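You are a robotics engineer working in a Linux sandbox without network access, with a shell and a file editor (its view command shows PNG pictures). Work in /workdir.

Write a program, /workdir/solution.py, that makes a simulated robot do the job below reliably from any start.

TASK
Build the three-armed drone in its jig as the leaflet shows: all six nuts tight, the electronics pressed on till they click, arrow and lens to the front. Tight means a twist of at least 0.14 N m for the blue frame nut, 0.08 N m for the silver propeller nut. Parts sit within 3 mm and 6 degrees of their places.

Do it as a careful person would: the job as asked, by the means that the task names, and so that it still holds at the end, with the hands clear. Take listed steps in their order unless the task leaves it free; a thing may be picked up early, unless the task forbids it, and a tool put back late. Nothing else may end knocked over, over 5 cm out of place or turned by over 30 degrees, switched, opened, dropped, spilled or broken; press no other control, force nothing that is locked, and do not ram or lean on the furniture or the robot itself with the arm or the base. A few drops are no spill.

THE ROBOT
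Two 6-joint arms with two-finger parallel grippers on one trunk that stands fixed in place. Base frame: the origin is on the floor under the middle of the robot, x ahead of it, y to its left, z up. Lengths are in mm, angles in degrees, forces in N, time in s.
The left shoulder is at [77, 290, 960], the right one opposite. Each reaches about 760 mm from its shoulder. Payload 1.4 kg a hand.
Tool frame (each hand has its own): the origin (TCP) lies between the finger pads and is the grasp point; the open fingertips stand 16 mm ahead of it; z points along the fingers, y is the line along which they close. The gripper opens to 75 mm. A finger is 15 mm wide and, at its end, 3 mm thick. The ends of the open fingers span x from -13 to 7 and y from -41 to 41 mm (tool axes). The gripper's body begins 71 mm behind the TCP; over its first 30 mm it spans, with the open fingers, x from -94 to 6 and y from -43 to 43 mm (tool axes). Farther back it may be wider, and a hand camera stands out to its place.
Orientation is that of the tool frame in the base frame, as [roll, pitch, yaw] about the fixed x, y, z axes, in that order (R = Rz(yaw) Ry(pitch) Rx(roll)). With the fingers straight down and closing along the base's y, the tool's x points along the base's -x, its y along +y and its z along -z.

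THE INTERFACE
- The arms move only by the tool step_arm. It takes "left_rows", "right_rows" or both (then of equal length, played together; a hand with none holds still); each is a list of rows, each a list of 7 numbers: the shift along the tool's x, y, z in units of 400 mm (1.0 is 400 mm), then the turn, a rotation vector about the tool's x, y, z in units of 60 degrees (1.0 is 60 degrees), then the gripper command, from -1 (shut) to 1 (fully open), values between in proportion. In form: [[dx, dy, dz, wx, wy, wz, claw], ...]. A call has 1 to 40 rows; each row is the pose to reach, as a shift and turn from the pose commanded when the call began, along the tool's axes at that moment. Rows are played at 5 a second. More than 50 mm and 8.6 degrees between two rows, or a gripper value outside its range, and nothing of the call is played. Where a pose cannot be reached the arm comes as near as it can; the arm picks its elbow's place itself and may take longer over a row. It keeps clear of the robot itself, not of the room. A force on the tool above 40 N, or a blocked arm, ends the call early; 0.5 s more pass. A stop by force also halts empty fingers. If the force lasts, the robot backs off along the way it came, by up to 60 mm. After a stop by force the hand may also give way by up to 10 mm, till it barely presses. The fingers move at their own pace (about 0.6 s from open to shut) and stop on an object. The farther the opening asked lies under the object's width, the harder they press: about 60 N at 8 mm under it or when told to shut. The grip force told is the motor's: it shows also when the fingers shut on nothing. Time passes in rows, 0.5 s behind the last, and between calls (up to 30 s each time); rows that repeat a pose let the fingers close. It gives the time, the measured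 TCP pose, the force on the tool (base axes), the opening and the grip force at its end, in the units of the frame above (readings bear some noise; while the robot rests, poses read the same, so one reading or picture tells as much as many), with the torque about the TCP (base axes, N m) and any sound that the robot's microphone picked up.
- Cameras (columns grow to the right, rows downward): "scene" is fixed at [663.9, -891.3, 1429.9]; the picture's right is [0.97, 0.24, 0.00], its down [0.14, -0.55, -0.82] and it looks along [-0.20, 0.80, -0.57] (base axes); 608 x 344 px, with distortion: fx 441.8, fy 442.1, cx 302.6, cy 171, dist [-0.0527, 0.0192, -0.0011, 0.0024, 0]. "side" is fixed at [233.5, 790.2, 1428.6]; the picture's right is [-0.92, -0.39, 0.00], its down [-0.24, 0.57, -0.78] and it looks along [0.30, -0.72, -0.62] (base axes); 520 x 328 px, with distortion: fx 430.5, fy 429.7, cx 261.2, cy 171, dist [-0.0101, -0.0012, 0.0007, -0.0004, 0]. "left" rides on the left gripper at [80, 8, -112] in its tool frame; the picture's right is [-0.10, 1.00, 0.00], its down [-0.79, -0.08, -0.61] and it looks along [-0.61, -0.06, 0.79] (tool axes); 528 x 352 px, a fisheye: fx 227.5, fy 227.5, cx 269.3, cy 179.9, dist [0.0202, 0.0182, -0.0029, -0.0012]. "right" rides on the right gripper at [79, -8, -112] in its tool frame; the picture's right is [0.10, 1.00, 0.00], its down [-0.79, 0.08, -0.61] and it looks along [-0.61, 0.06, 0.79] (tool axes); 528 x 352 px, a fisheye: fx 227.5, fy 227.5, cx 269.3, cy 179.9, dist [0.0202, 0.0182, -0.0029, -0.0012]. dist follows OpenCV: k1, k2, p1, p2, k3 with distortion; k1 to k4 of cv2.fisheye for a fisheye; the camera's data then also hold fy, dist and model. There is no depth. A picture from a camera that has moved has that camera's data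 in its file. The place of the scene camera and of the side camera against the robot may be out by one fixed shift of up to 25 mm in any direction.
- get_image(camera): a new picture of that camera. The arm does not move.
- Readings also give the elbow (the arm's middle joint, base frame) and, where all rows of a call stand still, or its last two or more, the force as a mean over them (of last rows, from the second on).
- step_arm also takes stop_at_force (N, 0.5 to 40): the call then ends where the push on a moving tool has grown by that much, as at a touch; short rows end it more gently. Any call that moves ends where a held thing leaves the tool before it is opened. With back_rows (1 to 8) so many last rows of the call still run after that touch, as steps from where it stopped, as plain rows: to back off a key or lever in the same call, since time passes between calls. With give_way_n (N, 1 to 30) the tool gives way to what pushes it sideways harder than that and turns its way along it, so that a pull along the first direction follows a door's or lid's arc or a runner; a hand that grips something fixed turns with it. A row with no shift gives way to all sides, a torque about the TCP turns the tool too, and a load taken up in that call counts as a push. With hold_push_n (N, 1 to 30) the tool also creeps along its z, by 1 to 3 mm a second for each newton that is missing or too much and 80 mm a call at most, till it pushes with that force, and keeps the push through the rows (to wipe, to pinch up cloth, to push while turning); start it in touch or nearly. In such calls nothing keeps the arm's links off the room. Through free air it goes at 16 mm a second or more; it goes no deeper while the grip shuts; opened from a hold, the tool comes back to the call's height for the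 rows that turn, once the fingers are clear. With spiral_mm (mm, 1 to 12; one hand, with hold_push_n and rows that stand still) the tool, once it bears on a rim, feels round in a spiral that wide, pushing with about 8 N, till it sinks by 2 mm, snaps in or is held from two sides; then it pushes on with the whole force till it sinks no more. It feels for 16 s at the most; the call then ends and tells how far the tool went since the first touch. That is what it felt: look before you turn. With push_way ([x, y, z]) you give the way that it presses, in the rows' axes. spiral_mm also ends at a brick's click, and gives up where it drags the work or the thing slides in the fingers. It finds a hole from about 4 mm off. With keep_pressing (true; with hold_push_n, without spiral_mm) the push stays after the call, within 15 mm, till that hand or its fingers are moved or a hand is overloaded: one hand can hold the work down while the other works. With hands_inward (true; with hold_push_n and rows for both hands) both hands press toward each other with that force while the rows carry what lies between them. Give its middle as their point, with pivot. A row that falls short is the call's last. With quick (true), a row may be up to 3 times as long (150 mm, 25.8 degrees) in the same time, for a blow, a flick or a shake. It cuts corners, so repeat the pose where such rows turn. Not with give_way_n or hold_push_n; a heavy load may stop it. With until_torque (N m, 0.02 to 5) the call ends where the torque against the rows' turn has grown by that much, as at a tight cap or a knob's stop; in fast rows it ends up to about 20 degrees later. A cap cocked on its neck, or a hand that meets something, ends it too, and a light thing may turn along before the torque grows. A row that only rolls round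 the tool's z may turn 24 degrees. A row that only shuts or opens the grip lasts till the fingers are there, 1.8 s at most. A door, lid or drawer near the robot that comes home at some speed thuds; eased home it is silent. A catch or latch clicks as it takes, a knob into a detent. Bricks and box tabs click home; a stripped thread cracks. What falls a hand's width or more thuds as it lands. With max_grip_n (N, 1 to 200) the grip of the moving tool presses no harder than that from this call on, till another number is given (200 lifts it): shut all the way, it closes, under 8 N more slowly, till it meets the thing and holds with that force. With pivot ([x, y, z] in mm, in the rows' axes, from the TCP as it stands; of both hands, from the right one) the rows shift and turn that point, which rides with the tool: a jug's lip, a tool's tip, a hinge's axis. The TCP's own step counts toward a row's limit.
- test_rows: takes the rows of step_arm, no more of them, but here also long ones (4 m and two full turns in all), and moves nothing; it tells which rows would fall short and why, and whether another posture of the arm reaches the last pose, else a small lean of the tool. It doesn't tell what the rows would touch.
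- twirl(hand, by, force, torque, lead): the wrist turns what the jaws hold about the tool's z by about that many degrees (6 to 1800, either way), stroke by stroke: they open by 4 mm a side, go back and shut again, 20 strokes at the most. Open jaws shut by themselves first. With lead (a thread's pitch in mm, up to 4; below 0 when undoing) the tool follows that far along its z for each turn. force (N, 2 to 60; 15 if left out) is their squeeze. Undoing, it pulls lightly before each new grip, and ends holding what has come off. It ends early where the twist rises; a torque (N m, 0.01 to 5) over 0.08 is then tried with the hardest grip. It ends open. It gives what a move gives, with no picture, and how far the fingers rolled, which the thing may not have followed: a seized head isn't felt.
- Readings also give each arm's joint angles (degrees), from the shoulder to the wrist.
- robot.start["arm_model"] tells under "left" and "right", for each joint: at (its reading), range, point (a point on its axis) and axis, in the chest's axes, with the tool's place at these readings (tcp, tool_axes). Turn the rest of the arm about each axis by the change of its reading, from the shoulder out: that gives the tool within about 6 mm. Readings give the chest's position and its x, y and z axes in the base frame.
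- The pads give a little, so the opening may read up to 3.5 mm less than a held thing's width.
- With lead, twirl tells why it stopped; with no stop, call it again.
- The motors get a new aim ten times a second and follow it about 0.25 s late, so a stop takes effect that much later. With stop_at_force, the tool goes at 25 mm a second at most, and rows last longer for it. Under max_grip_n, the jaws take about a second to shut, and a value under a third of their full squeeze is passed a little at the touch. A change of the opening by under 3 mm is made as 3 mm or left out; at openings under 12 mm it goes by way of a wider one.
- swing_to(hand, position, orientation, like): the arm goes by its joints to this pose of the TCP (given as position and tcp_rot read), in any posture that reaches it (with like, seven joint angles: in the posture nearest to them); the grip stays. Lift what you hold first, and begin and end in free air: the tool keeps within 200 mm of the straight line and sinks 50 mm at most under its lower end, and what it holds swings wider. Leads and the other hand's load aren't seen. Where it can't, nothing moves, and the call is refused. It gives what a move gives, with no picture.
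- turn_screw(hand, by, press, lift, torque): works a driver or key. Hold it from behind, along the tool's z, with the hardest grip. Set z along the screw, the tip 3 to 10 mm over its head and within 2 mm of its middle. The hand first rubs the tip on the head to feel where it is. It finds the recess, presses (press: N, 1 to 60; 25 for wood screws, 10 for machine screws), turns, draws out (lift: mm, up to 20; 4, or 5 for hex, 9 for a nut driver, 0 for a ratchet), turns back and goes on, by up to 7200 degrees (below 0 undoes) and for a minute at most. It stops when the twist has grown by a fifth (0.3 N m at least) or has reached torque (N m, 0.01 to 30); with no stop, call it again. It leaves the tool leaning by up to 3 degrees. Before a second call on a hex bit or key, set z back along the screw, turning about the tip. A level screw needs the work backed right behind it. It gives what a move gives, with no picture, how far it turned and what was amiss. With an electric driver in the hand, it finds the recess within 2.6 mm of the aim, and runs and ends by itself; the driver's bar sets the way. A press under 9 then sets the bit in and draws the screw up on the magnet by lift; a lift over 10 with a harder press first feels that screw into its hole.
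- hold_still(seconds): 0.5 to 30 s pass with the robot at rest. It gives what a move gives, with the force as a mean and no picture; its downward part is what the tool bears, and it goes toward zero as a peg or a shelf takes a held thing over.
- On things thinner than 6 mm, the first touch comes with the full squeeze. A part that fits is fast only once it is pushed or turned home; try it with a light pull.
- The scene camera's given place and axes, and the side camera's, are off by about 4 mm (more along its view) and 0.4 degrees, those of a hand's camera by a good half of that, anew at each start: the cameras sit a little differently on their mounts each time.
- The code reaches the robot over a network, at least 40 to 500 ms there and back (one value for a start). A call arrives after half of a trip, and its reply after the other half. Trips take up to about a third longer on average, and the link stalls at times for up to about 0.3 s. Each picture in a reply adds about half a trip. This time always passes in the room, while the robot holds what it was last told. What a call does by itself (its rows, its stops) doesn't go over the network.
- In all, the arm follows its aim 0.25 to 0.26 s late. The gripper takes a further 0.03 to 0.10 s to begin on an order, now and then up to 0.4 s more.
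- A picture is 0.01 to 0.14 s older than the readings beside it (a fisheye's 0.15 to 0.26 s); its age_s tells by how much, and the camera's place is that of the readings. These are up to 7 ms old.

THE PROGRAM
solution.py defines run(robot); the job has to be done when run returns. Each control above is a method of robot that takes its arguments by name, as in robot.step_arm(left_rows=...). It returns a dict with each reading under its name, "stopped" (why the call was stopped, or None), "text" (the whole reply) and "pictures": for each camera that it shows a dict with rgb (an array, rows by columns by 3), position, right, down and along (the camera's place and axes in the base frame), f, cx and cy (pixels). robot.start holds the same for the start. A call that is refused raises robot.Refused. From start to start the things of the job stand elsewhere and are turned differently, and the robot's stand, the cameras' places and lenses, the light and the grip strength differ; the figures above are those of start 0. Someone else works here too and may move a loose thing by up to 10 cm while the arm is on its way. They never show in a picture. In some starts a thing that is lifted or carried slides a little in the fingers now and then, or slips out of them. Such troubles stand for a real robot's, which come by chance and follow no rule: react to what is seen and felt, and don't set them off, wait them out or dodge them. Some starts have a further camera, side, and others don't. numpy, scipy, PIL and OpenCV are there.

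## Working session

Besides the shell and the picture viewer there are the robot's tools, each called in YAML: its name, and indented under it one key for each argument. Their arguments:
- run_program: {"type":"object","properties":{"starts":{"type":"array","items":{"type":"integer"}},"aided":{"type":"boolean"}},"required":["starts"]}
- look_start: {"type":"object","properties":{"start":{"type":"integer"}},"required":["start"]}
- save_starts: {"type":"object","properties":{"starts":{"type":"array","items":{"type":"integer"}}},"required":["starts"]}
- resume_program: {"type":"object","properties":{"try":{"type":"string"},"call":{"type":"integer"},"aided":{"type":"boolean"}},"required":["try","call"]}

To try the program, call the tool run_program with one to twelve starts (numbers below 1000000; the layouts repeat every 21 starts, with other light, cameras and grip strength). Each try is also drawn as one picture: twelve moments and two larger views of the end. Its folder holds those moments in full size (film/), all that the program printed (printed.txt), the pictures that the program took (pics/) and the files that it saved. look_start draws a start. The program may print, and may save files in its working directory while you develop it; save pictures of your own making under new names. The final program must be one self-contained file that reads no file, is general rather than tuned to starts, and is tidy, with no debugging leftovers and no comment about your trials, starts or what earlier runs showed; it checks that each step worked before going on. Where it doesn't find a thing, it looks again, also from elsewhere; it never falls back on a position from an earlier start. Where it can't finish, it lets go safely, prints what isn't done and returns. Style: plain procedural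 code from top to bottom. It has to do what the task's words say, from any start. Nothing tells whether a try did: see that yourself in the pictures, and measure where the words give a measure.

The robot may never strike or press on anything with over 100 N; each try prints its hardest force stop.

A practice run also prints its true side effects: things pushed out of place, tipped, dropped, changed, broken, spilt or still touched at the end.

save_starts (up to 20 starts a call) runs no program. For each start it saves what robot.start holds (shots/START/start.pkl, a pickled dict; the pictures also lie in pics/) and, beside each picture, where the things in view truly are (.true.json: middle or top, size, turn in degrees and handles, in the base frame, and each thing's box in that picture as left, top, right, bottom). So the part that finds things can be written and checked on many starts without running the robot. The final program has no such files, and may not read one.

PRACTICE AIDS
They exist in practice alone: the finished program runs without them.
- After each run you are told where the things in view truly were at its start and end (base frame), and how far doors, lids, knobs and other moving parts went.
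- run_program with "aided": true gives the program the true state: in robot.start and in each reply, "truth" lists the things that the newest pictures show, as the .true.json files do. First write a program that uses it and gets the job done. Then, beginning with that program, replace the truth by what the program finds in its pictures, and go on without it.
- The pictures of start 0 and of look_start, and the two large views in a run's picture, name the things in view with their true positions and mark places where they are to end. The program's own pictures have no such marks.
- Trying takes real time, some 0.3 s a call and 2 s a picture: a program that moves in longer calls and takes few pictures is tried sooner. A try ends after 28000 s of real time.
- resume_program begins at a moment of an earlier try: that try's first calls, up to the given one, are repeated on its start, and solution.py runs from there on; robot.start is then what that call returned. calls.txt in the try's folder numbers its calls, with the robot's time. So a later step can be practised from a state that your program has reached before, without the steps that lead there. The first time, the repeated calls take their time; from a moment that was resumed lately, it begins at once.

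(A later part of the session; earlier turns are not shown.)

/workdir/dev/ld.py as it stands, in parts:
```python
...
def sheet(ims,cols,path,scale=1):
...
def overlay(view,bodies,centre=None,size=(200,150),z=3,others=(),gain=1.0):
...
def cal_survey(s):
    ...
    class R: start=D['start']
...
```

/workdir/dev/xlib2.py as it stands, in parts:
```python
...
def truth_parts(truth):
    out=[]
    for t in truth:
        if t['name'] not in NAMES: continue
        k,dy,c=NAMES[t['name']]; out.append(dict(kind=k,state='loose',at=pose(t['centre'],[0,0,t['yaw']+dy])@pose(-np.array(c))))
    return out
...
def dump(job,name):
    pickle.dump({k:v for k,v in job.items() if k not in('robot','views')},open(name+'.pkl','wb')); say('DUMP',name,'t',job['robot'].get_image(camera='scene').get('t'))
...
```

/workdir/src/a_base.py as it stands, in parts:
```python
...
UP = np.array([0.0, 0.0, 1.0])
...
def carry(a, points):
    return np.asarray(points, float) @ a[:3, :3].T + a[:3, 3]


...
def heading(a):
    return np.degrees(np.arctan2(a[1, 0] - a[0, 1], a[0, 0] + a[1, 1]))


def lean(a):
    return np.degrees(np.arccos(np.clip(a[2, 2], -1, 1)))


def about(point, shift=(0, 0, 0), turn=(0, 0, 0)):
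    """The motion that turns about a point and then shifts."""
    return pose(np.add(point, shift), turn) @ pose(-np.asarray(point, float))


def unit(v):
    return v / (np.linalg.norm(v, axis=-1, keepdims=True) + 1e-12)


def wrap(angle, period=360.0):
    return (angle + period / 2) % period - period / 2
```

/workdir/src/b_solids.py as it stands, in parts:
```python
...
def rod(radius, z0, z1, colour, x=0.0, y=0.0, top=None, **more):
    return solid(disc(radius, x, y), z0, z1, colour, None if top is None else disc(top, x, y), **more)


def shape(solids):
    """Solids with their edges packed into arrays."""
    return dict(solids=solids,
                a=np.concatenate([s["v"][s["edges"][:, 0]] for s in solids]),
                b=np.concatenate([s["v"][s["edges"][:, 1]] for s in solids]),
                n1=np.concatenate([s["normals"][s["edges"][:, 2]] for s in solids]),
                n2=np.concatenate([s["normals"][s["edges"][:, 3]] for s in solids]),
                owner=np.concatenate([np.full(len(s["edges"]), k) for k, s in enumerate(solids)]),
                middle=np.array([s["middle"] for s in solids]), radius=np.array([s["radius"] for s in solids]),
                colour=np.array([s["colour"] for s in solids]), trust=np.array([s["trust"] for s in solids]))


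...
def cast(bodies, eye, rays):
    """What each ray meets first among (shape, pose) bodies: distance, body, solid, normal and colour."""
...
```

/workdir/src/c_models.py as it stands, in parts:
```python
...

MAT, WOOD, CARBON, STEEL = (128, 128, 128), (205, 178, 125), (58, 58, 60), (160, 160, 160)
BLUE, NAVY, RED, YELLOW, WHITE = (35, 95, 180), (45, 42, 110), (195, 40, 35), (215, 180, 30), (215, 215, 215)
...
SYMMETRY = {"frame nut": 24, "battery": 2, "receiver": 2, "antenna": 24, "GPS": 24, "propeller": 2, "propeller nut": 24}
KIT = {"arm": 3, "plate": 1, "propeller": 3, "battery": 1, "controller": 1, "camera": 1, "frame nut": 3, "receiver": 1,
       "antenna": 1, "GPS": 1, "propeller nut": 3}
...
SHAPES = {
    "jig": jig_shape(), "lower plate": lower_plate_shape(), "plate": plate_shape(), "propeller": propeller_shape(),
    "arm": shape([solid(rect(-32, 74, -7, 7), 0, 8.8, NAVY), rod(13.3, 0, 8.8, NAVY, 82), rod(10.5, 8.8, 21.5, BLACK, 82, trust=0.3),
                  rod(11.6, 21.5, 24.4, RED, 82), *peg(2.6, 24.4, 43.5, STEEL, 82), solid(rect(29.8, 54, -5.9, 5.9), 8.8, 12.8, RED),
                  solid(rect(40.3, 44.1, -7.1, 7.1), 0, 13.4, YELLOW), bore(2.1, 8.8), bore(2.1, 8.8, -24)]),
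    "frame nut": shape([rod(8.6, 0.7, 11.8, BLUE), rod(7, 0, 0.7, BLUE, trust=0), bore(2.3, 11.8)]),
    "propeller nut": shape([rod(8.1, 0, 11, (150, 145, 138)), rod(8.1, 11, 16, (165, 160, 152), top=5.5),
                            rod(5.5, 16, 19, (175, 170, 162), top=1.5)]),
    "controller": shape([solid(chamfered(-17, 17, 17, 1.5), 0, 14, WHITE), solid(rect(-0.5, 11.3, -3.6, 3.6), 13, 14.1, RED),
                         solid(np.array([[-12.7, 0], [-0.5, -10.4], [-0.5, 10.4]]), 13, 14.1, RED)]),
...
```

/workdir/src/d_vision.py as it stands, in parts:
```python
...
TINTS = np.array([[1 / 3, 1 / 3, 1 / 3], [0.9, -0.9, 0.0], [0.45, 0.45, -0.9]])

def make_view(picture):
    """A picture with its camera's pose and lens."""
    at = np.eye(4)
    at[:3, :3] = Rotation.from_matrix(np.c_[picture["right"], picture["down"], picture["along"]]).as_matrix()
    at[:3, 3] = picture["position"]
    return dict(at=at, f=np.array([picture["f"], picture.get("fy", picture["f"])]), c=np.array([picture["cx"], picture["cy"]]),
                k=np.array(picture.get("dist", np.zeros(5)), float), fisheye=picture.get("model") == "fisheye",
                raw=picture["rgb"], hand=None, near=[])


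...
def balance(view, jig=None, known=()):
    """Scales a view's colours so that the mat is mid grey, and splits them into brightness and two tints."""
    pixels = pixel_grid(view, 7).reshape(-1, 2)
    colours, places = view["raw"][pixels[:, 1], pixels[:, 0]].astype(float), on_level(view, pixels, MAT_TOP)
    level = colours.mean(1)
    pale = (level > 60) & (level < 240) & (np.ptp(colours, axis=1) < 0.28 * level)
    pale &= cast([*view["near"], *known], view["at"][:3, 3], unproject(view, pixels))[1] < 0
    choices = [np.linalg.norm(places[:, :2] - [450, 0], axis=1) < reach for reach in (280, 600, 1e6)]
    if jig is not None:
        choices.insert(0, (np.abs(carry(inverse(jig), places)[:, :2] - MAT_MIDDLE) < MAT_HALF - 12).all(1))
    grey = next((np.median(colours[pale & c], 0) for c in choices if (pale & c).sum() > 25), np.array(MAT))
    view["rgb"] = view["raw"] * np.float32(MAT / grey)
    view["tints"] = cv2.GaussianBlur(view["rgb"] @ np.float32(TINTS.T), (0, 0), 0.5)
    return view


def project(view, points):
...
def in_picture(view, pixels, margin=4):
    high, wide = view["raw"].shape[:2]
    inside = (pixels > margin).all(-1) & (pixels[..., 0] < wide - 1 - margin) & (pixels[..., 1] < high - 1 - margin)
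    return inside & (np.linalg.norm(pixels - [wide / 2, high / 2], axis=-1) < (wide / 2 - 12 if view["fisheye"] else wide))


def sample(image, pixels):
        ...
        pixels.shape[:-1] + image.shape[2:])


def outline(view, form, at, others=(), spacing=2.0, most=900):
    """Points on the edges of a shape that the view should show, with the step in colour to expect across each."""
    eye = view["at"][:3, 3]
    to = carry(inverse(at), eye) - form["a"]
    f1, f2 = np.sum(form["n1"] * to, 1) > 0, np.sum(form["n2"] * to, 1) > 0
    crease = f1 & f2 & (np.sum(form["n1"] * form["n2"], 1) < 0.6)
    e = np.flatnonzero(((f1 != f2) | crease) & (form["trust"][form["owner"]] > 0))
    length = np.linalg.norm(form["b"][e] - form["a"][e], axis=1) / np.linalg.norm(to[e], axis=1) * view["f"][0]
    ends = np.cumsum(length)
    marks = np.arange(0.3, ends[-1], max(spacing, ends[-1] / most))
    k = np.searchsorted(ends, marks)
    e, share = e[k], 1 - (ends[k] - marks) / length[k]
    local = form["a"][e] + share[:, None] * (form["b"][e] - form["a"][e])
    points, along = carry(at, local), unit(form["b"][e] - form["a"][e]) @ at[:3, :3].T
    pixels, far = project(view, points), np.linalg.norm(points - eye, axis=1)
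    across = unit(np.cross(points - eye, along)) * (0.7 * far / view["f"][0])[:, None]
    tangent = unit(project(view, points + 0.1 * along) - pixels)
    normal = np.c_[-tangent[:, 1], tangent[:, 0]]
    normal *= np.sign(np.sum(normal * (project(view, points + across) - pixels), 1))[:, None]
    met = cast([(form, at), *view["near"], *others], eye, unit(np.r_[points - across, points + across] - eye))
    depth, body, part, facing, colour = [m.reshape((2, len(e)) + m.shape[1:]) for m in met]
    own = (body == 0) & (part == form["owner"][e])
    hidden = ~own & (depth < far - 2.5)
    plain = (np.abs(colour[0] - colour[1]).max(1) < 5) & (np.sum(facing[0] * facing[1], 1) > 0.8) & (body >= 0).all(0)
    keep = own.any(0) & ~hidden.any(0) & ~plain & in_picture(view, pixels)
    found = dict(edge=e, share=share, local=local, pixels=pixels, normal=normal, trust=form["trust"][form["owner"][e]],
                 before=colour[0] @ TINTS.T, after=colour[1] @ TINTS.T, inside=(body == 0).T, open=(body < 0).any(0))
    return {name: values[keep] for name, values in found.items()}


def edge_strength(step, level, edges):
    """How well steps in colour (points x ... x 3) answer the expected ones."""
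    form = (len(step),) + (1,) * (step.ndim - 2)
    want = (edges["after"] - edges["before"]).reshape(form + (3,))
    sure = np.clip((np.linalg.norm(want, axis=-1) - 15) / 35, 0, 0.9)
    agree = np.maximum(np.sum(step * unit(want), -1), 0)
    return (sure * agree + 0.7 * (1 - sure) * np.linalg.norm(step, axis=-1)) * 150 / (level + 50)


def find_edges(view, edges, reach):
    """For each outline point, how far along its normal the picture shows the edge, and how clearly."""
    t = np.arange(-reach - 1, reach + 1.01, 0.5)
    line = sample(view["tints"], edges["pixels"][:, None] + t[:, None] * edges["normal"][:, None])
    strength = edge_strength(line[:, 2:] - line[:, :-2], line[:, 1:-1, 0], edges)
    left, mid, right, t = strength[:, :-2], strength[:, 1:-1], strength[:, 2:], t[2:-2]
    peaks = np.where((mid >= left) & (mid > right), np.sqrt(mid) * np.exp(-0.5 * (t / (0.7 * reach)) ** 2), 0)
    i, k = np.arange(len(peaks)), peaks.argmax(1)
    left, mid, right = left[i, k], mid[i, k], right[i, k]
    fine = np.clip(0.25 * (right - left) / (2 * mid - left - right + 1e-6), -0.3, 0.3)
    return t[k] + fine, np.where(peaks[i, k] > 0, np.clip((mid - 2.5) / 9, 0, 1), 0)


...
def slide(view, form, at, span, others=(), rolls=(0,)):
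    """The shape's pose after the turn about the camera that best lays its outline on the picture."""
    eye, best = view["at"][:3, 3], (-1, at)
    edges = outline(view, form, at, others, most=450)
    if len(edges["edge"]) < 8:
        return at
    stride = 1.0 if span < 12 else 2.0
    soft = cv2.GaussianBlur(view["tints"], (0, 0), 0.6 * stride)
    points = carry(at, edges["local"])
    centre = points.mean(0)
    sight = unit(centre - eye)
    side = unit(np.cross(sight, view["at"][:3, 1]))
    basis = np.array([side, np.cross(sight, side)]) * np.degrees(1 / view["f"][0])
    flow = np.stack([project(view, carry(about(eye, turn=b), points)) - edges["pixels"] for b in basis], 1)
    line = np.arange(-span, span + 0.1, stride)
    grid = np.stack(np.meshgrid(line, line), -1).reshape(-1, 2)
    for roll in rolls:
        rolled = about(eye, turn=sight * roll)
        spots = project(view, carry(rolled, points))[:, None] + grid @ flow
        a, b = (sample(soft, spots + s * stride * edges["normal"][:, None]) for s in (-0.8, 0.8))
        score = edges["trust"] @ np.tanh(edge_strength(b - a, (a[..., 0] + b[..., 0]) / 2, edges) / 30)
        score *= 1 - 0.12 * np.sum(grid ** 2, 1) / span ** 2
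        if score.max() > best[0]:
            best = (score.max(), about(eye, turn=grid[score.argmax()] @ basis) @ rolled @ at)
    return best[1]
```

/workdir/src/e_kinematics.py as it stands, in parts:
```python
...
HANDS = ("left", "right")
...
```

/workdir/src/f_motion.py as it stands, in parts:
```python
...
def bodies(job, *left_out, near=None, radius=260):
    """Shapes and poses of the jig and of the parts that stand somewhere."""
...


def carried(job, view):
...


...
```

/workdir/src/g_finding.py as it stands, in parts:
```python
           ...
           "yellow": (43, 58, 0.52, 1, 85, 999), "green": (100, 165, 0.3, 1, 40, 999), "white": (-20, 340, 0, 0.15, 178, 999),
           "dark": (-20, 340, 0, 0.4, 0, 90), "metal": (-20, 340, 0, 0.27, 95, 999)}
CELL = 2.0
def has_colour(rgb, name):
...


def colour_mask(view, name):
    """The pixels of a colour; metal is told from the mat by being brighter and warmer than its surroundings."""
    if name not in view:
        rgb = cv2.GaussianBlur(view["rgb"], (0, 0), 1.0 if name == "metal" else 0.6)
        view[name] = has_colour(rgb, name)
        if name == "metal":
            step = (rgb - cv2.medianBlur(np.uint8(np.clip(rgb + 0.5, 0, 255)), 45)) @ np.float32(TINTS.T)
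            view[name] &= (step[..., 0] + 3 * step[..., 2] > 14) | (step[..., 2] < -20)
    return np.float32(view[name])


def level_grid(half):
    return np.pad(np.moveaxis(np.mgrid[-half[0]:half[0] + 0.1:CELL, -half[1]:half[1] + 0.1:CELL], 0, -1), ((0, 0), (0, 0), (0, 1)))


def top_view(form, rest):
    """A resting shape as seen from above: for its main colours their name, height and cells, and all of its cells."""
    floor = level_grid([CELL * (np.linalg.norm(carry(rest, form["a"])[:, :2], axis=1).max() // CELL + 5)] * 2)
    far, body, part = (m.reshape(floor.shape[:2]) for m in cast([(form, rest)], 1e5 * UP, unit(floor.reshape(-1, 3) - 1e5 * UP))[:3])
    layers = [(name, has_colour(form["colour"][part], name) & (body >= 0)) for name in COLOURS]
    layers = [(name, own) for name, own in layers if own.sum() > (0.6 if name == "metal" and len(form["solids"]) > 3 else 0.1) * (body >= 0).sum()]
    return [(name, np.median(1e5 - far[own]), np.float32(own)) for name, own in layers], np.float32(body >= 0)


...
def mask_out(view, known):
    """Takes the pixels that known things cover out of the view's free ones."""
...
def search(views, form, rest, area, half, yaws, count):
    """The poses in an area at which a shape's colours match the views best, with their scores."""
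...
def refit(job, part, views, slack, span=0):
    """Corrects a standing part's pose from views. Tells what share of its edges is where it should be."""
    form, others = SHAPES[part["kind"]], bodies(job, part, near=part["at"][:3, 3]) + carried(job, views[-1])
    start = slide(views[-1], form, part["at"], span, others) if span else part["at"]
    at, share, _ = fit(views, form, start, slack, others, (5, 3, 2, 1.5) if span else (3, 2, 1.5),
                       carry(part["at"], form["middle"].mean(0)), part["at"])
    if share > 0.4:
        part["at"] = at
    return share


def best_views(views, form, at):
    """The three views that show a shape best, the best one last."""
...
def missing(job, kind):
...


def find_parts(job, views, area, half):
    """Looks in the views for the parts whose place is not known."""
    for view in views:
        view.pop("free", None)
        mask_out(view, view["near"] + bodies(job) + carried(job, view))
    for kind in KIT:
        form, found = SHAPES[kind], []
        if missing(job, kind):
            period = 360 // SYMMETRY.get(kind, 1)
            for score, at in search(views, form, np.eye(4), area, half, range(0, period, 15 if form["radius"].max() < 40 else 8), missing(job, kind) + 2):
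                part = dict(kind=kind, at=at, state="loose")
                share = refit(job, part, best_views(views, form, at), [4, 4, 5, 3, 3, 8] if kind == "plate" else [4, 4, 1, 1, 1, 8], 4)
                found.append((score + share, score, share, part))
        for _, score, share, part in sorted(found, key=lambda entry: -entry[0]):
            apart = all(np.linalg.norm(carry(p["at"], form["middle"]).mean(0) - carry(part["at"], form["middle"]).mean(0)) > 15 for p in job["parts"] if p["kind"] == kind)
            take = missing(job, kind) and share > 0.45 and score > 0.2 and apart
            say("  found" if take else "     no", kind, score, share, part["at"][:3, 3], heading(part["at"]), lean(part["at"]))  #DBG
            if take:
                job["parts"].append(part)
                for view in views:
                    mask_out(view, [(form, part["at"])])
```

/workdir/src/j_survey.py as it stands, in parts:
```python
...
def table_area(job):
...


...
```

View /tmp/a.png

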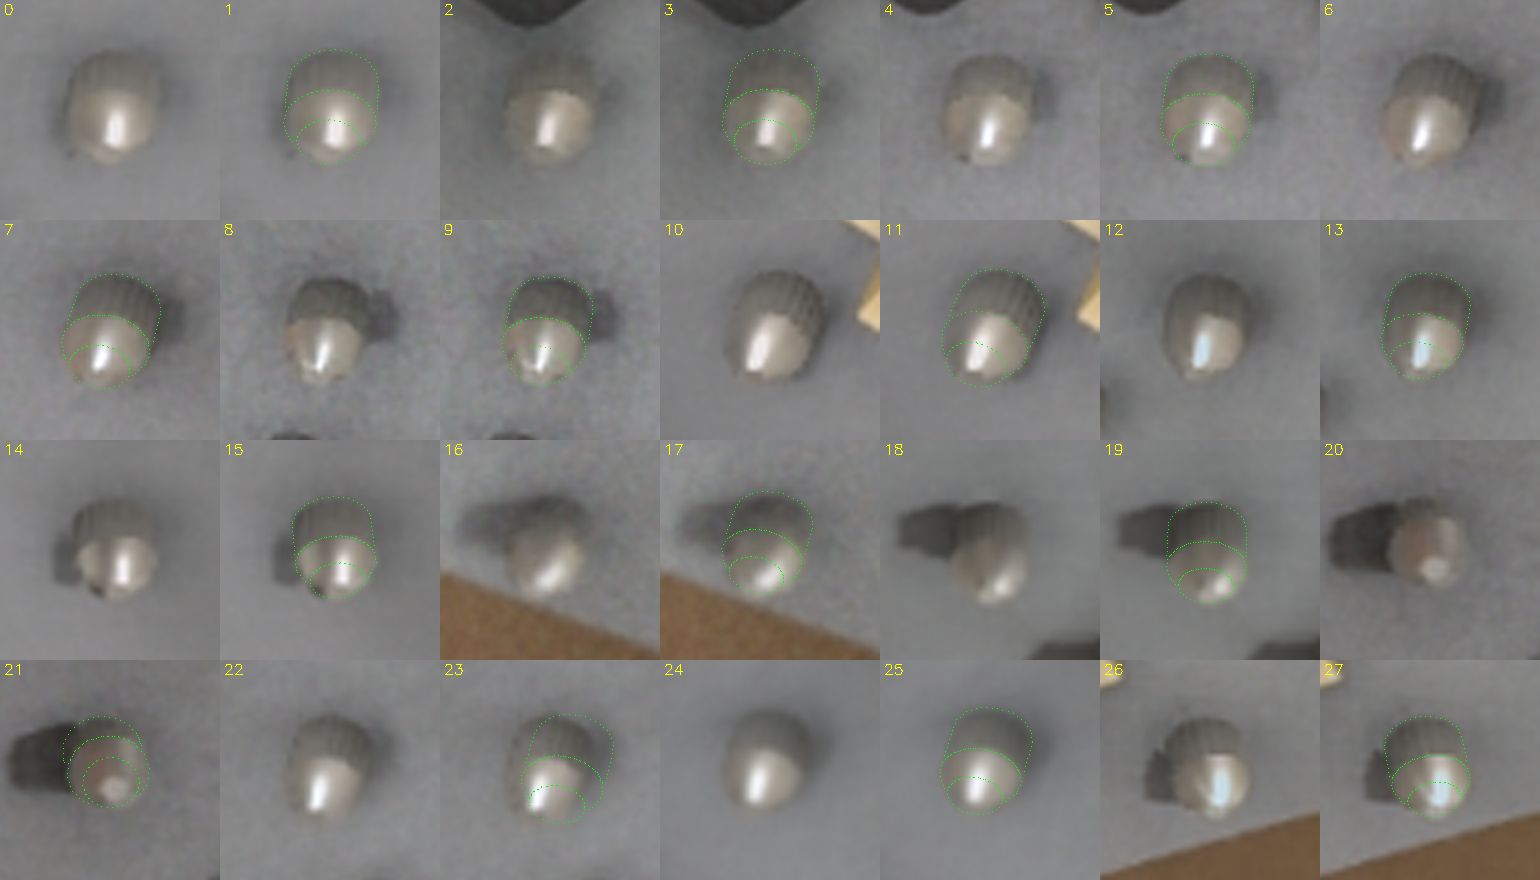

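```bash
cd /workdir; python3 - <<'E'
p='src/c_models.py'; s=open(p).read()
old=s[s.index('    "propeller nut": shape('):s.index('    "controller": shape(')]
s=s.replace(old,'''    "propeller nut": shape([rod(8.1, 0, 11, (128, 125, 116)), rod(8.1, 11, 16, SILVER, top=5.5), rod(5.5, 16, 19, SILVER, top=1.5)]),
''').replace("MAT, WOOD, CARBON, STEEL = (128, 128, 128), (205, 178, 125), (58, 58, 60), (160, 160, 160)","MAT, WOOD, CARBON, STEEL, SILVER = (128, 128, 128), (205, 178, 125), (58, 58, 60), (160, 160, 160), (172, 162, 146)")
open(p,'w').write(s)
p='src/g_finding.py'; s=open(p).read()
s=s.replace('''            view[name] &= (step[..., 0] + 3 * step[..., 2] > 14) | (step[..., 2] < -20)
''','''            view[name] &= (step[..., 0] + 3 * step[..., 2] > 14) | ((step[..., 2] < -20) & (rgb[..., 0] - rgb[..., 2] > 8))
            view[name] &= cv2.dilate(colour_mask(view, "wood") * (rgb[..., 0] > 185), np.ones((7, 7))) == 0
''')
s=s.replace('''if own.sum() > (0.6 if name == "metal" and len(form["solids"]) > 3 else 0.1) * (body >= 0).sum()]''','''if own.sum() > (0.9 if name == "metal" else 0.1) * (body >= 0).sum()]''')
s=s[:s.index('def find_parts')]+'''def confirm(job, kind, at, views):
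    """The part near a pose, or turned on the spot, that fits the best views best, and the share of its edges found."""
    form, best = SHAPES[kind], (0, None)
    views, middle = best_views(views, form, at), carry(at, (form["a"].min(0) + form["a"].max(0)) / 2)
    slack = [4, 4, 6, 4, 4, 8] if kind == "plate" else [4, 4, 0.7, 1, 1, 8]
    for yaw in {"plate": (0, 180), "camera": (0, 90, 180, 270), "controller": (0, 90, 180, 270)}.get(kind, (0,)):
        for height in (0, 6) if kind == "plate" else (0,):
            trials = [dict(kind=kind, state="loose", at=about(middle, height * UP, yaw * UP) @ at) for view in views]
            share = np.mean([refit(job, part, [view], slack, 5) for part, view in zip(trials, views)])
            best = (share, trials[-1]) if share > best[0] else best
    return best


def find_parts(job, views, area, half):
    """Looks in the views for the parts whose place is not known."""
    for view in views:
        view.pop("free", None)
        mask_out(view, view["near"] + bodies(job) + carried(job, view))
    for kind in KIT:
        if missing(job, kind):
            form, yaws = SHAPES[kind], range(0, 360 // SYMMETRY.get(kind, 1), 8 if kind in ("arm", "plate", "propeller") else 15)
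            found = search(views, form, np.eye(4), area, half, yaws, missing(job, kind) + (7 if kind == "propeller nut" else 2))
            found = [(score, *confirm(job, kind, at, views)) for score, at in found if score > 0.4 * found[0][0]]
            for score, share, part in sorted(found, key=lambda entry: -entry[0] - 2 * entry[1]):
                apart = share > 0.4 and all(np.linalg.norm(p["at"][:3, 3] - part["at"][:3, 3]) > 14 for p in job["parts"] if p["kind"] == kind)
                take = missing(job, kind) and apart and score + 2 * share > 1.45
                if part: say("  found" if take else "     no", kind, score, share, part["at"][:3, 3], heading(part["at"]), lean(part["at"]))  #DBG
                if take:
                    job["parts"].append(part)
                    for view in views:
                        mask_out(view, [(form, part["at"])])
'''
open(p,'w').write(s)
E
cat > /tmp/d.py <<'E'
exec(open('/workdir/dev/ld.py').read())
import time
_say=say; LOG=[]
def say(*a): LOG.append(a)
for s in map(int,sys.argv[1:]):
    job,V,D=cal_survey(s); t=time.process_time(); LOG.clear(); _say('==',s)
    find_parts(job,V,*table_area(job)); T=truth_parts(D['truth'])
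    for a in LOG:
        if a[0]=='OUTLIER': _say(*a); continue
        d=min([(np.linalg.norm(p['at'][:2,3]-a[4][:2]),wrap(heading(p['at'])-a[5],360/SYMMETRY.get(a[1],1))) for p in T if p['kind']==a[1]],default=None)
        good=d is None or (d[0]<6 and abs(d[1])<8)
        if (a[0]=='  found' and (not good or a[2]+2*a[3]<1.8)) or (a[0]!='  found' and ((d and good) or a[2]+2*a[3]>1.3)): _say(*a,d and np.round(d))
    _say('missing',[k for k in KIT if missing(job,k)],time.process_time()-t)
    pickle.dump((job['parts'],job['jig']),open(f'/tmp/found{s}.pkl','wb'))
E
cat > /tmp/dd.sh <<'E'
(OMP_NUM_THREADS=1 python3 /tmp/d.py 0 1 2 4 5 8 > /tmp/o1 2>&1 & OMP_NUM_THREADS=1 python3 /tmp/d.py 9 13 16 17 18 19 > /tmp/o2 2>&1; wait); cat /tmp/o1 /tmp/o2
E
sh /tmp/dd.sh
```

```text
== 0
     no receiver 0.8 0.4 [679.6  133.52 742.08] 91.93 0.14 None
     no propeller nut 0.57 0.4 [372.62 272.77 742.  ] 0.04 0.0 [352.  -5.]
     no propeller nut 0.68 0.32 [ 566.91 -137.09  742.  ] 0.04 0.0 [1. 6.]
     no propeller nut 0.65 0.31 [534.88 -97.12 742.  ] 0.04 0.0 [1. 6.]
missing ['receiver', 'propeller nut'] 6.73
== 1
     no propeller nut 0.75 0.39 [ 606.45 -101.82  742.  ] -0.11 0.0 [ 2. -6.]
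     no propeller nut 0.63 0.34 [760.99 177.88 742.  ] -0.11 0.0 [197.   6.]
missing ['propeller nut'] 6.45
== 2
  found propeller nut 0.8 0.46 [546.42 -63.38 742.01] -1.91 0.12 [ 1. -2.]
  found propeller nut 0.61 0.49 [ 608.96 -113.5   742.  ] -0.1 0.0 [ 1. -2.]
missing [] 6.39
== 4
  found propeller nut 0.73 0.51 [ 541.6  -166.09  742.  ] 2.43 0.16 [1. 7.]
  found propeller nut 0.71 0.46 [ 596.49 -128.39  742.  ] -0.11 0.0 [3. 0.]
missing [] 6.38
== 5
     no propeller nut 0.63 0.38 [ 572.42 -101.42  742.  ] -0.13 0.0 [4. 3.]
     no propeller nut 0.6 0.36 [481.27 270.79 742.  ] -0.13 0.0 [285.  -6.]
missing ['propeller nut'] 5.72
== 8
  found plate 0.72 0.45 [269.75 429.84 739.23] -139.67 3.6 [   1. -179.]
  found camera 0.44 0.51 [264.65 122.89 742.  ] 179.99 0.0 [   9. -177.]
  found propeller nut 0.73 0.52 [595.52 133.78 742.02] 44.8 0.06 [ 1. -2.]
  found propeller nut 0.67 0.45 [579.63  -9.28 742.  ] 45.93 0.18 [2. 2.]
     no propeller nut 0.86 0.32 [280.24 378.86 742.  ] 44.99 0.0 [398.  -2.]
  found propeller nut 0.66 0.4 [520.61  25.28 742.  ] 44.99 0.0 [2. 1.]
     no propeller nut 0.59 0.37 [268.88 -39.75 742.  ] 44.99 0.0 [262.   1.]
     no propeller nut 0.69 0.32 [312.77 408.56 742.  ] 44.99 0.0 [393.  -2.]
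missing ['frame nut'] 6.26
== 9
     no plate 0.61 0.46 [441.87 233.42 744.41] 0.06 2.96 [ 7. -0.]
  found propeller nut 0.73 0.48 [ 589.18 -170.46  741.98] 0.29 0.08 [ 2. -0.]
  found propeller nut 0.64 0.52 [ 621.05 -131.24  742.03] 0.03 0.12 [1. 4.]
     no propeller nut 0.66 0.38 [ 551.23 -137.69  742.  ] -0.02 0.0 [3. 4.]
missing ['propeller nut'] 7.66
== 13
  found propeller nut 0.72 0.51 [ 610.5 -140.2  742. ] -0.14 0.0 [3. 5.]
     no propeller nut 0.57 0.39 [ 589.37 -264.45  742.  ] 1.09 0.14 [ 2. -2.]
missing ['propeller nut'] 6.43
== 16
  found plate 0.56 0.56 [368.78 328.26 752.17] 62.58 5.98 [ 1. -1.]
  found propeller nut 0.73 0.42 [574.96 -27.5  742.  ] -0.09 0.0 [3. 7.]
  found propeller nut 0.66 0.43 [ 557.22 -103.42  741.99] -0.73 0.11 [ 0. -3.]
     no propeller nut 0.62 0.35 [759.24 156.22 742.  ] -0.09 0.0 [171.  -4.]
     no propeller nut 0.66 0.33 [ 760.71 -191.78  742.  ] -0.09 0.0 [211.  -4.]
missing [] 6.47
== 17
  found propeller nut 0.78 0.47 [585.1  -15.02 742.  ] 0.07 0.0 [ 3. -5.]
     no propeller nut 0.61 0.41 [510.98 -89.43 742.01] 1.39 0.05 [0. 6.]
     no propeller nut 0.65 0.33 [810.79 233.27 742.  ] 0.07 0.0 [279.   5.]
missing ['propeller nut'] 6.14
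== 18
  found antenna 0.69 0.55 [262.43 568.66 742.24] 45.01 0.24 None
  found propeller nut 0.73 0.47 [228.61 517.56 742.16] 44.63 0.05 [258.   5.]
  found propeller nut 0.7 0.45 [563.85 452.34 742.  ] 44.46 0.19 [2. 6.]
     no propeller nut 0.64 0.45 [547.55 366.67 742.  ] 44.72 0.0 [ 4. -3.]
     no propeller nut 0.66 0.34 [224.18 468.65 742.  ] 44.72 0.0 [251.   5.]
missing [] 6.06
== 19
     no plate 0.67 0.74 [476.49 358.81 749.55] 82.08 4.1 [ 2. -0.]
  found receiver 0.86 0.45 [611.45 170.21 742.03] 88.95 0.1 None
  found propeller nut 0.69 0.53 [666.38 -54.58 741.97] -0.15 0.14 [ 2. -5.]
     no propeller nut 0.63 0.35 [548.05 -87.5  742.  ] -0.13 0.0 [ 4. -2.]
missing ['propeller nut'] 6.67
```

```bash
cd /workdir; cat > /tmp/v.py <<'E'
exec(open('/workdir/dev/ld.py').read())
L=[]; f=SHAPES['propeller nut']; R=[]
for s in (0,1,2,4,5,9,13,16,17,19):
    job,V,D=cal_survey(s); M=[]
    for p in truth_parts(D['truth']):
        if p['kind']!='propeller nut': continue
        c=p['at'][:3,3]+[0,0,8]
        for v in V:
            px=project(v,c); ray=unit(c-v['at'][:3,3])
            if in_picture(v,px,24) and cast(v['near'],v['at'][:3,3],ray[None])[1][0]<0: M.append((np.linalg.norm(c-v['at'][:3,3]),v,p['at']))
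    M.sort(key=lambda a:a[0])
    L+=[next(m for m in M if m[1]['hand']==h) for h in HANDS]
    for p in pickle.load(open(f'/tmp/found{s}.pkl','rb'))[0]:
        if p['kind'] in('receiver','GPS'):
            for v in V: v.pop('free',None); mask_out(v,v['near'])
            v=best_views(V,SHAPES[p['kind']],p['at'])[-1]; R.append(overlay(v,[(SHAPES[p['kind']],p['at'])],p['at'][:3,3]+[0,0,8],(44,44),3.6))
ims=[]
for d,v,at in L:
    w=dict(v); t=cv2.GaussianBlur(v['tints'],(0,0),0.7); w['rgb']=np.repeat(128+800*(t[...,2:]/(t[...,:1]+10)),3,2)
    ims+=[overlay(v,[],at[:3,3]+[0,0,8],(44,44),3.6),overlay(w,[],at[:3,3]+[0,0,8],(44,44),3.6)]
sheet(ims+R,10,'/tmp/a.png')
E
python3 /tmp/v.py
```

```text
(no output)
```

View /tmp/a.png

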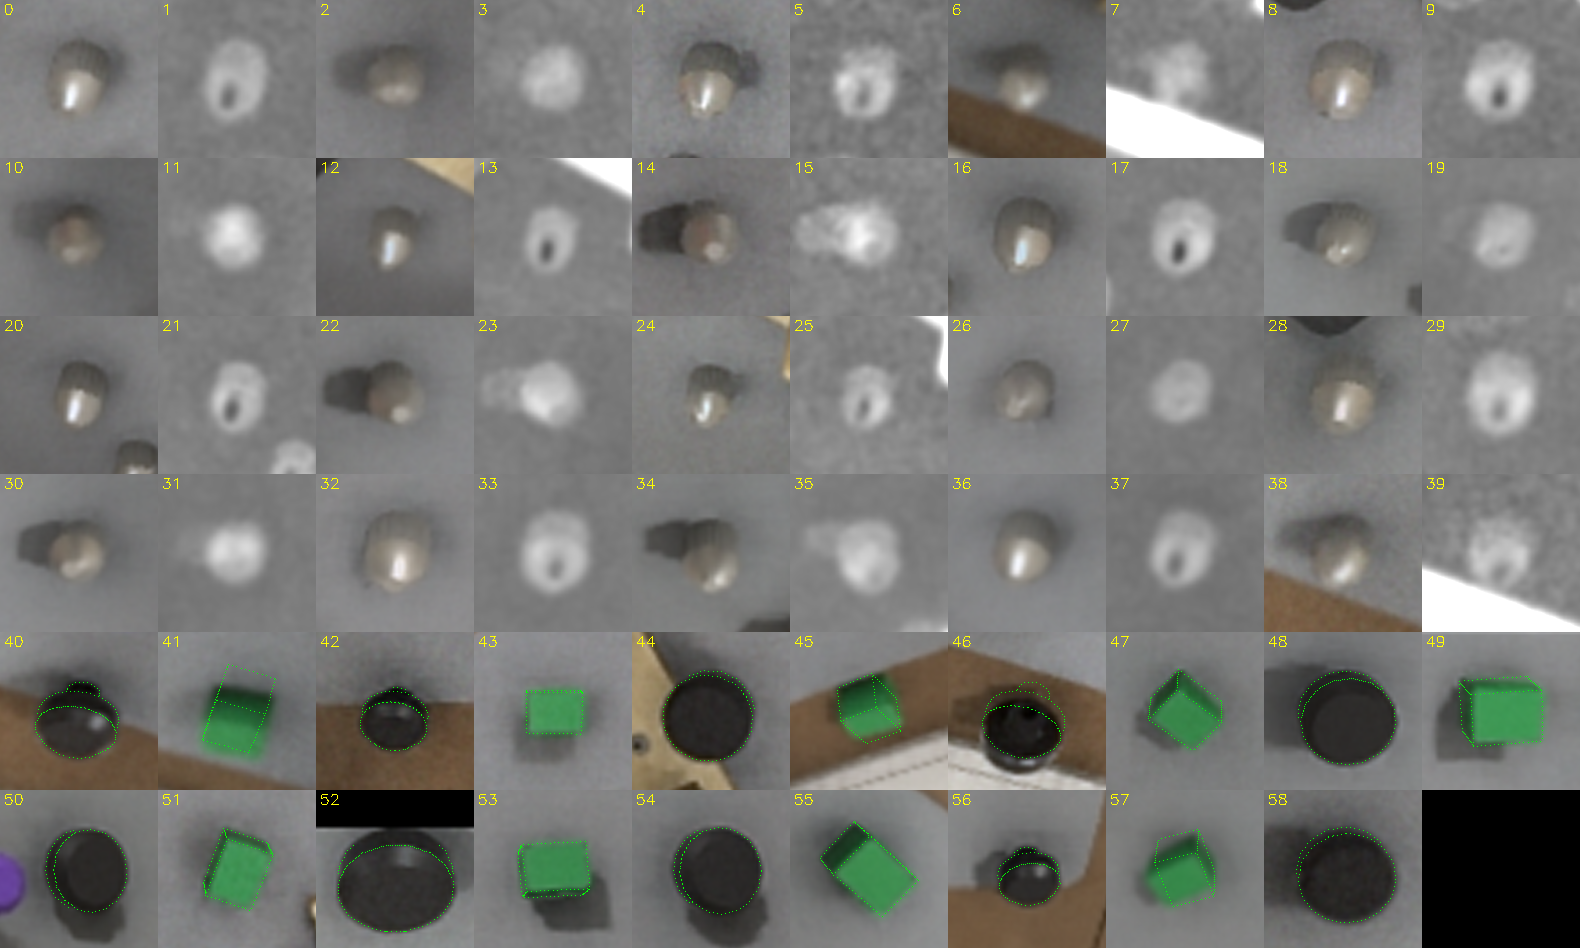

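```bash
cd /workdir; python3 - <<'E'
p='src/d_vision.py'; s=open(p).read()
s=s.replace('''def make_view(picture):''','''def tints_of(rgb, faint=False):
    """Brightness and two tints. Bare metal shows best by its faint warmth, so for it that is drawn out."""
    tints = np.float32(rgb) @ np.float32(TINTS.T)
    if faint:
        level = tints[..., 0]
        return np.stack([0.4 * level + 60, 0.4 * tints[..., 1], 500 * np.clip(tints[..., 2] / (level + 20), -0.1, 0.17)], -1)
    return tints


def tint_image(view, faint):
    if faint not in view["tints"]:
        view["tints"][faint] = cv2.GaussianBlur(tints_of(view["rgb"], faint), (0, 0), 0.9 if faint else 0.5)
    return view["tints"][faint]


def make_view(picture):''')
s=s.replace('''    view["rgb"] = view["raw"] * np.float32(MAT / grey)
    view["tints"] = cv2.GaussianBlur(view["rgb"] @ np.float32(TINTS.T), (0, 0), 0.5)
''','''    view.update(rgb=view["raw"] * np.float32(MAT / grey), tints={})
''').replace('''mid grey, and splits them into brightness and two tints."""''','''mid grey."""''')
s=s.replace('''before=colour[0] @ TINTS.T, after=colour[1] @ TINTS.T, inside=(body == 0).T, open=(body < 0).any(0))''','''step=tints_of(colour[1], form["faint"]) - tints_of(colour[0], form["faint"]))''')
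s=s.replace('''found = dict(edge=e, share=share, local=local,''','''found = dict(edge=e, local=local,''')
s=s.replace('''want = (edges["after"] - edges["before"]).reshape(form + (3,))''','''want = edges["step"].reshape(form + (3,))''')
s=s.replace('''def find_edges(view, edges, reach):''','''def find_edges(image, edges, reach):''').replace('''line = sample(view["tints"], edges''','''line = sample(image, edges''')
s=s.replace('''find_edges(view, edges, reach)
                rates''','''find_edges(tint_image(view, form["faint"]), edges, reach)
                rates''')
s=s.replace('''soft = cv2.GaussianBlur(view["tints"], (0, 0)''','''soft = cv2.GaussianBlur(tint_image(view, form["faint"]), (0, 0)''')
open(p,'w').write(s)
p='src/b_solids.py'; s=open(p).read()
s=s.replace('def shape(solids):','def shape(solids, faint=False):').replace('return dict(solids=solids,\n','return dict(solids=solids, faint=faint,\n')
open(p,'w').write(s)
p='src/c_models.py'; s=open(p).read()
s=s.replace('''rod(8.1, 0, 11, (128, 125, 116)), rod(8.1, 11, 16, SILVER, top=5.5), rod(5.5, 16, 19, SILVER, top=1.5)]),''','''rod(8.1, 0, 11, (132, 127, 116)), rod(8.1, 11, 16, SILVER, top=5.5),
                            rod(5.5, 16, 19, SILVER, top=1.5)], faint=True),''').replace('(172, 162, 146)','(160, 152, 138)')
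open(p,'w').write(s)
p='src/g_finding.py'; s=open(p).read()
old=s[s.index('def colour_mask'):s.index('def level_grid')]
s=s.replace(old,'''def colour_mask(view, name):
    """The pixels of a colour; metal is told from the mat by being a little warmer than its surroundings."""
    if name not in view:
        rgb = cv2.GaussianBlur(view["rgb"], (0, 0), 1.0 if name == "metal" else 0.6)
        view[name] = has_colour(rgb, name)
        if name == "metal":
            warmth = tint_image(view, True)[..., 2] + 50
            view[name] &= warmth > np.clip(cv2.medianBlur(np.uint8(warmth), 45), 35, 60) + 18
            view[name] &= cv2.dilate(colour_mask(view, "wood") * (rgb[..., 0] > 185), np.ones((7, 7))) == 0
    return np.float32(view[name])


''').replace('"metal": (-20, 340, 0, 0.27, 95, 999)','"metal": (-20, 340, 0, 0.27, 75, 205)')
s=s.replace('''"controller": (0, 90, 180, 270)}''','''"controller": (0, 90, 180, 270), "receiver": (0, 90)}''')
s=s.replace('''apart = share > 0.4 and''','''apart = share > 0.3 and''').replace("    if share > 0.4:\n        part","    if share > 0.3:\n        part")
open(p,'w').write(s)
E
rm /tmp/cal*.pkl; sh /tmp/dd.sh
```

```text
== 0
  found propeller nut 0.7 0.48 [ 569.1  -137.85  742.02] -0.17 0.08 [1. 6.]
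  found propeller nut 0.7 0.44 [535.78 -97.54 742.06] -0.11 0.16 [1. 6.]
     no propeller nut 0.67 0.39 [373.87 308.79 741.99] 0.29 0.1 [371.  -5.]
     no propeller nut 0.62 0.41 [371.64 272.8  741.99] 0.82 0.07 [353.  -6.]
     no propeller nut 0.51 0.38 [677.67  97.59 742.07] 0.29 0.15 [ 1. -5.]
missing ['propeller nut'] 6.35
== 1
  found propeller nut 0.72 0.48 [579.83 -59.14 742.07] 0.33 0.15 [ 1. -5.]
  found propeller nut 0.68 0.43 [773.18 128.7  742.47] 0.01 0.09 [163.   6.]
  found propeller nut 0.68 0.42 [ 607.58 -101.53  742.07] -0.26 0.08 [ 1. -6.]
     no propeller nut 0.65 0.39 [766.79 104.09 742.49] -1.13 0.09 [141.   7.]
missing [] 6.62
== 2
  found propeller nut 0.7 0.49 [547.09 -62.93 742.  ] 0.04 0.21 [ 1. -4.]
  found propeller nut 0.7 0.47 [586.21 -24.77 742.16] 2.22 0.11 [0. 4.]
  found propeller nut 0.63 0.48 [ 611.1  -114.71  742.07] 0.47 0.11 [ 1. -2.]
missing [] 6.61
== 4
  found propeller nut 0.68 0.46 [ 598.88 -130.7   742.02] -0.05 0.17 [1. 0.]
     no propeller nut 0.62 0.48 [766.61  66.56 742.62] 0.35 0.1 [258.  -0.]
     no propeller nut 0.5 0.42 [759.26 102.97 742.43] 0.7 0.05 [283.  -1.]
missing [] 6.47
== 5
  found propeller nut 0.65 0.53 [576.73 -60.7  742.05] -1.91 0.15 [ 1. -5.]
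  found propeller nut 0.46 0.6 [660.43  48.91 742.31] -0.02 0.25 [ 1. -6.]
  found propeller nut 0.67 0.41 [ 574.14 -104.73  742.05] 0.07 0.03 [0. 3.]
     no propeller nut 0.52 0.47 [480.67 267.93 741.92] -1.13 0.11 [284.  -5.]
     no propeller nut 0.52 0.39 [481.98 309.17 742.02] -0.23 0.02 [316.  -6.]
missing [] 6.1
== 8
  found plate 0.71 0.45 [269.66 430.49 737.27] -140.07 6.43 [   2. -179.]
  found camera 0.44 0.5 [260.56 123.65 742.06] 178.29 0.27 [   5. -175.]
  found propeller nut 0.61 0.43 [596.49 134.04 742.09] 43.58 0.04 [ 2. -1.]
  found propeller nut 0.59 0.44 [523.92  23.66 742.06] 44.29 0.16 [3. 2.]
     no propeller nut 0.63 0.35 [200.37 270.37 741.98] 46.08 0.15 [405.  -0.]
     no propeller nut 0.46 0.42 [579.85  -9.26 742.07] 44.14 0.08 [2. 4.]
missing ['frame nut', 'propeller nut'] 6.28
== 9
     no plate 0.61 0.46 [441.89 233.36 744.39] 0.02 2.84 [ 7. -0.]
  found propeller nut 0.62 0.5 [ 620.84 -130.97  742.09] 0.84 0.1 [1. 3.]
  found propeller nut 0.65 0.46 [ 589.25 -170.55  742.01] -0.81 0.19 [2. 1.]
  found propeller nut 0.71 0.42 [ 552.09 -141.81  742.04] 2.16 0.05 [1. 2.]
     no propeller nut 0.6 0.43 [772.25 130.43 742.3 ] 1.16 0.09 [303.   3.]
missing [] 7.01
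== 13
  found propeller nut 0.64 0.52 [ 648.44 -125.72  742.25] -1.85 0.05 [2. 3.]
  found propeller nut 0.74 0.46 [768.36  84.96 742.39] 0.45 0.15 [240.   1.]
     no propeller nut 0.64 0.49 [ 589.67 -264.37  742.03] 0.65 0.11 [ 1. -2.]
     no propeller nut 0.59 0.37 [772.25  46.16 742.52] 0.96 0.13 [210.   0.]
missing [] 6.36
== 16
  found plate 0.56 0.57 [368.74 328.21 752.17] 62.59 5.97 [ 1. -1.]
  found propeller nut 0.75 0.49 [ 556.75 -103.31  742.02] -0.17 0.15 [ 0. -4.]
     no propeller nut 0.53 0.38 [681.18   3.23 742.09] -0.23 0.03 [ 1. -4.]
missing ['propeller nut'] 6.49
== 17
  found propeller nut 0.69 0.55 [644.66   9.39 742.02] 0.41 0.13 [1. 5.]
  found propeller nut 0.73 0.53 [587.22 -16.93 742.13] 3.1 0.06 [0. 7.]
     no propeller nut 0.71 0.36 [509.16 -89.1  742.  ] 0.06 0.0 [2. 7.]
missing ['propeller nut'] 6.15
== 18
  found propeller nut 0.77 0.47 [550.42 366.68 742.  ] 44.54 0.12 [ 1. -3.]
     no propeller nut 0.76 0.31 [274.61 640.17 742.06] 44.45 0.01 [285.   6.]
missing ['antenna'] 5.92
== 19
     no plate 0.67 0.74 [476.5  358.84 749.55] 82.08 4.1 [ 2. -0.]
  found propeller nut 0.71 0.47 [548.07 -89.95 742.04] 0.23 0.08 [ 3. -2.]
  found propeller nut 0.71 0.37 [768.67 166.55 742.42] -0.44 0.07 [166.  -3.]
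     no propeller nut 0.49 0.34 [678.75  25.59 741.99] -0.33 0.09 [ 3. -3.]
     no propeller nut 0.48 0.32 [663.15 -54.53 742.2 ] 0.53 0.01 [ 4. -6.]
missing ['propeller nut'] 6.44
```

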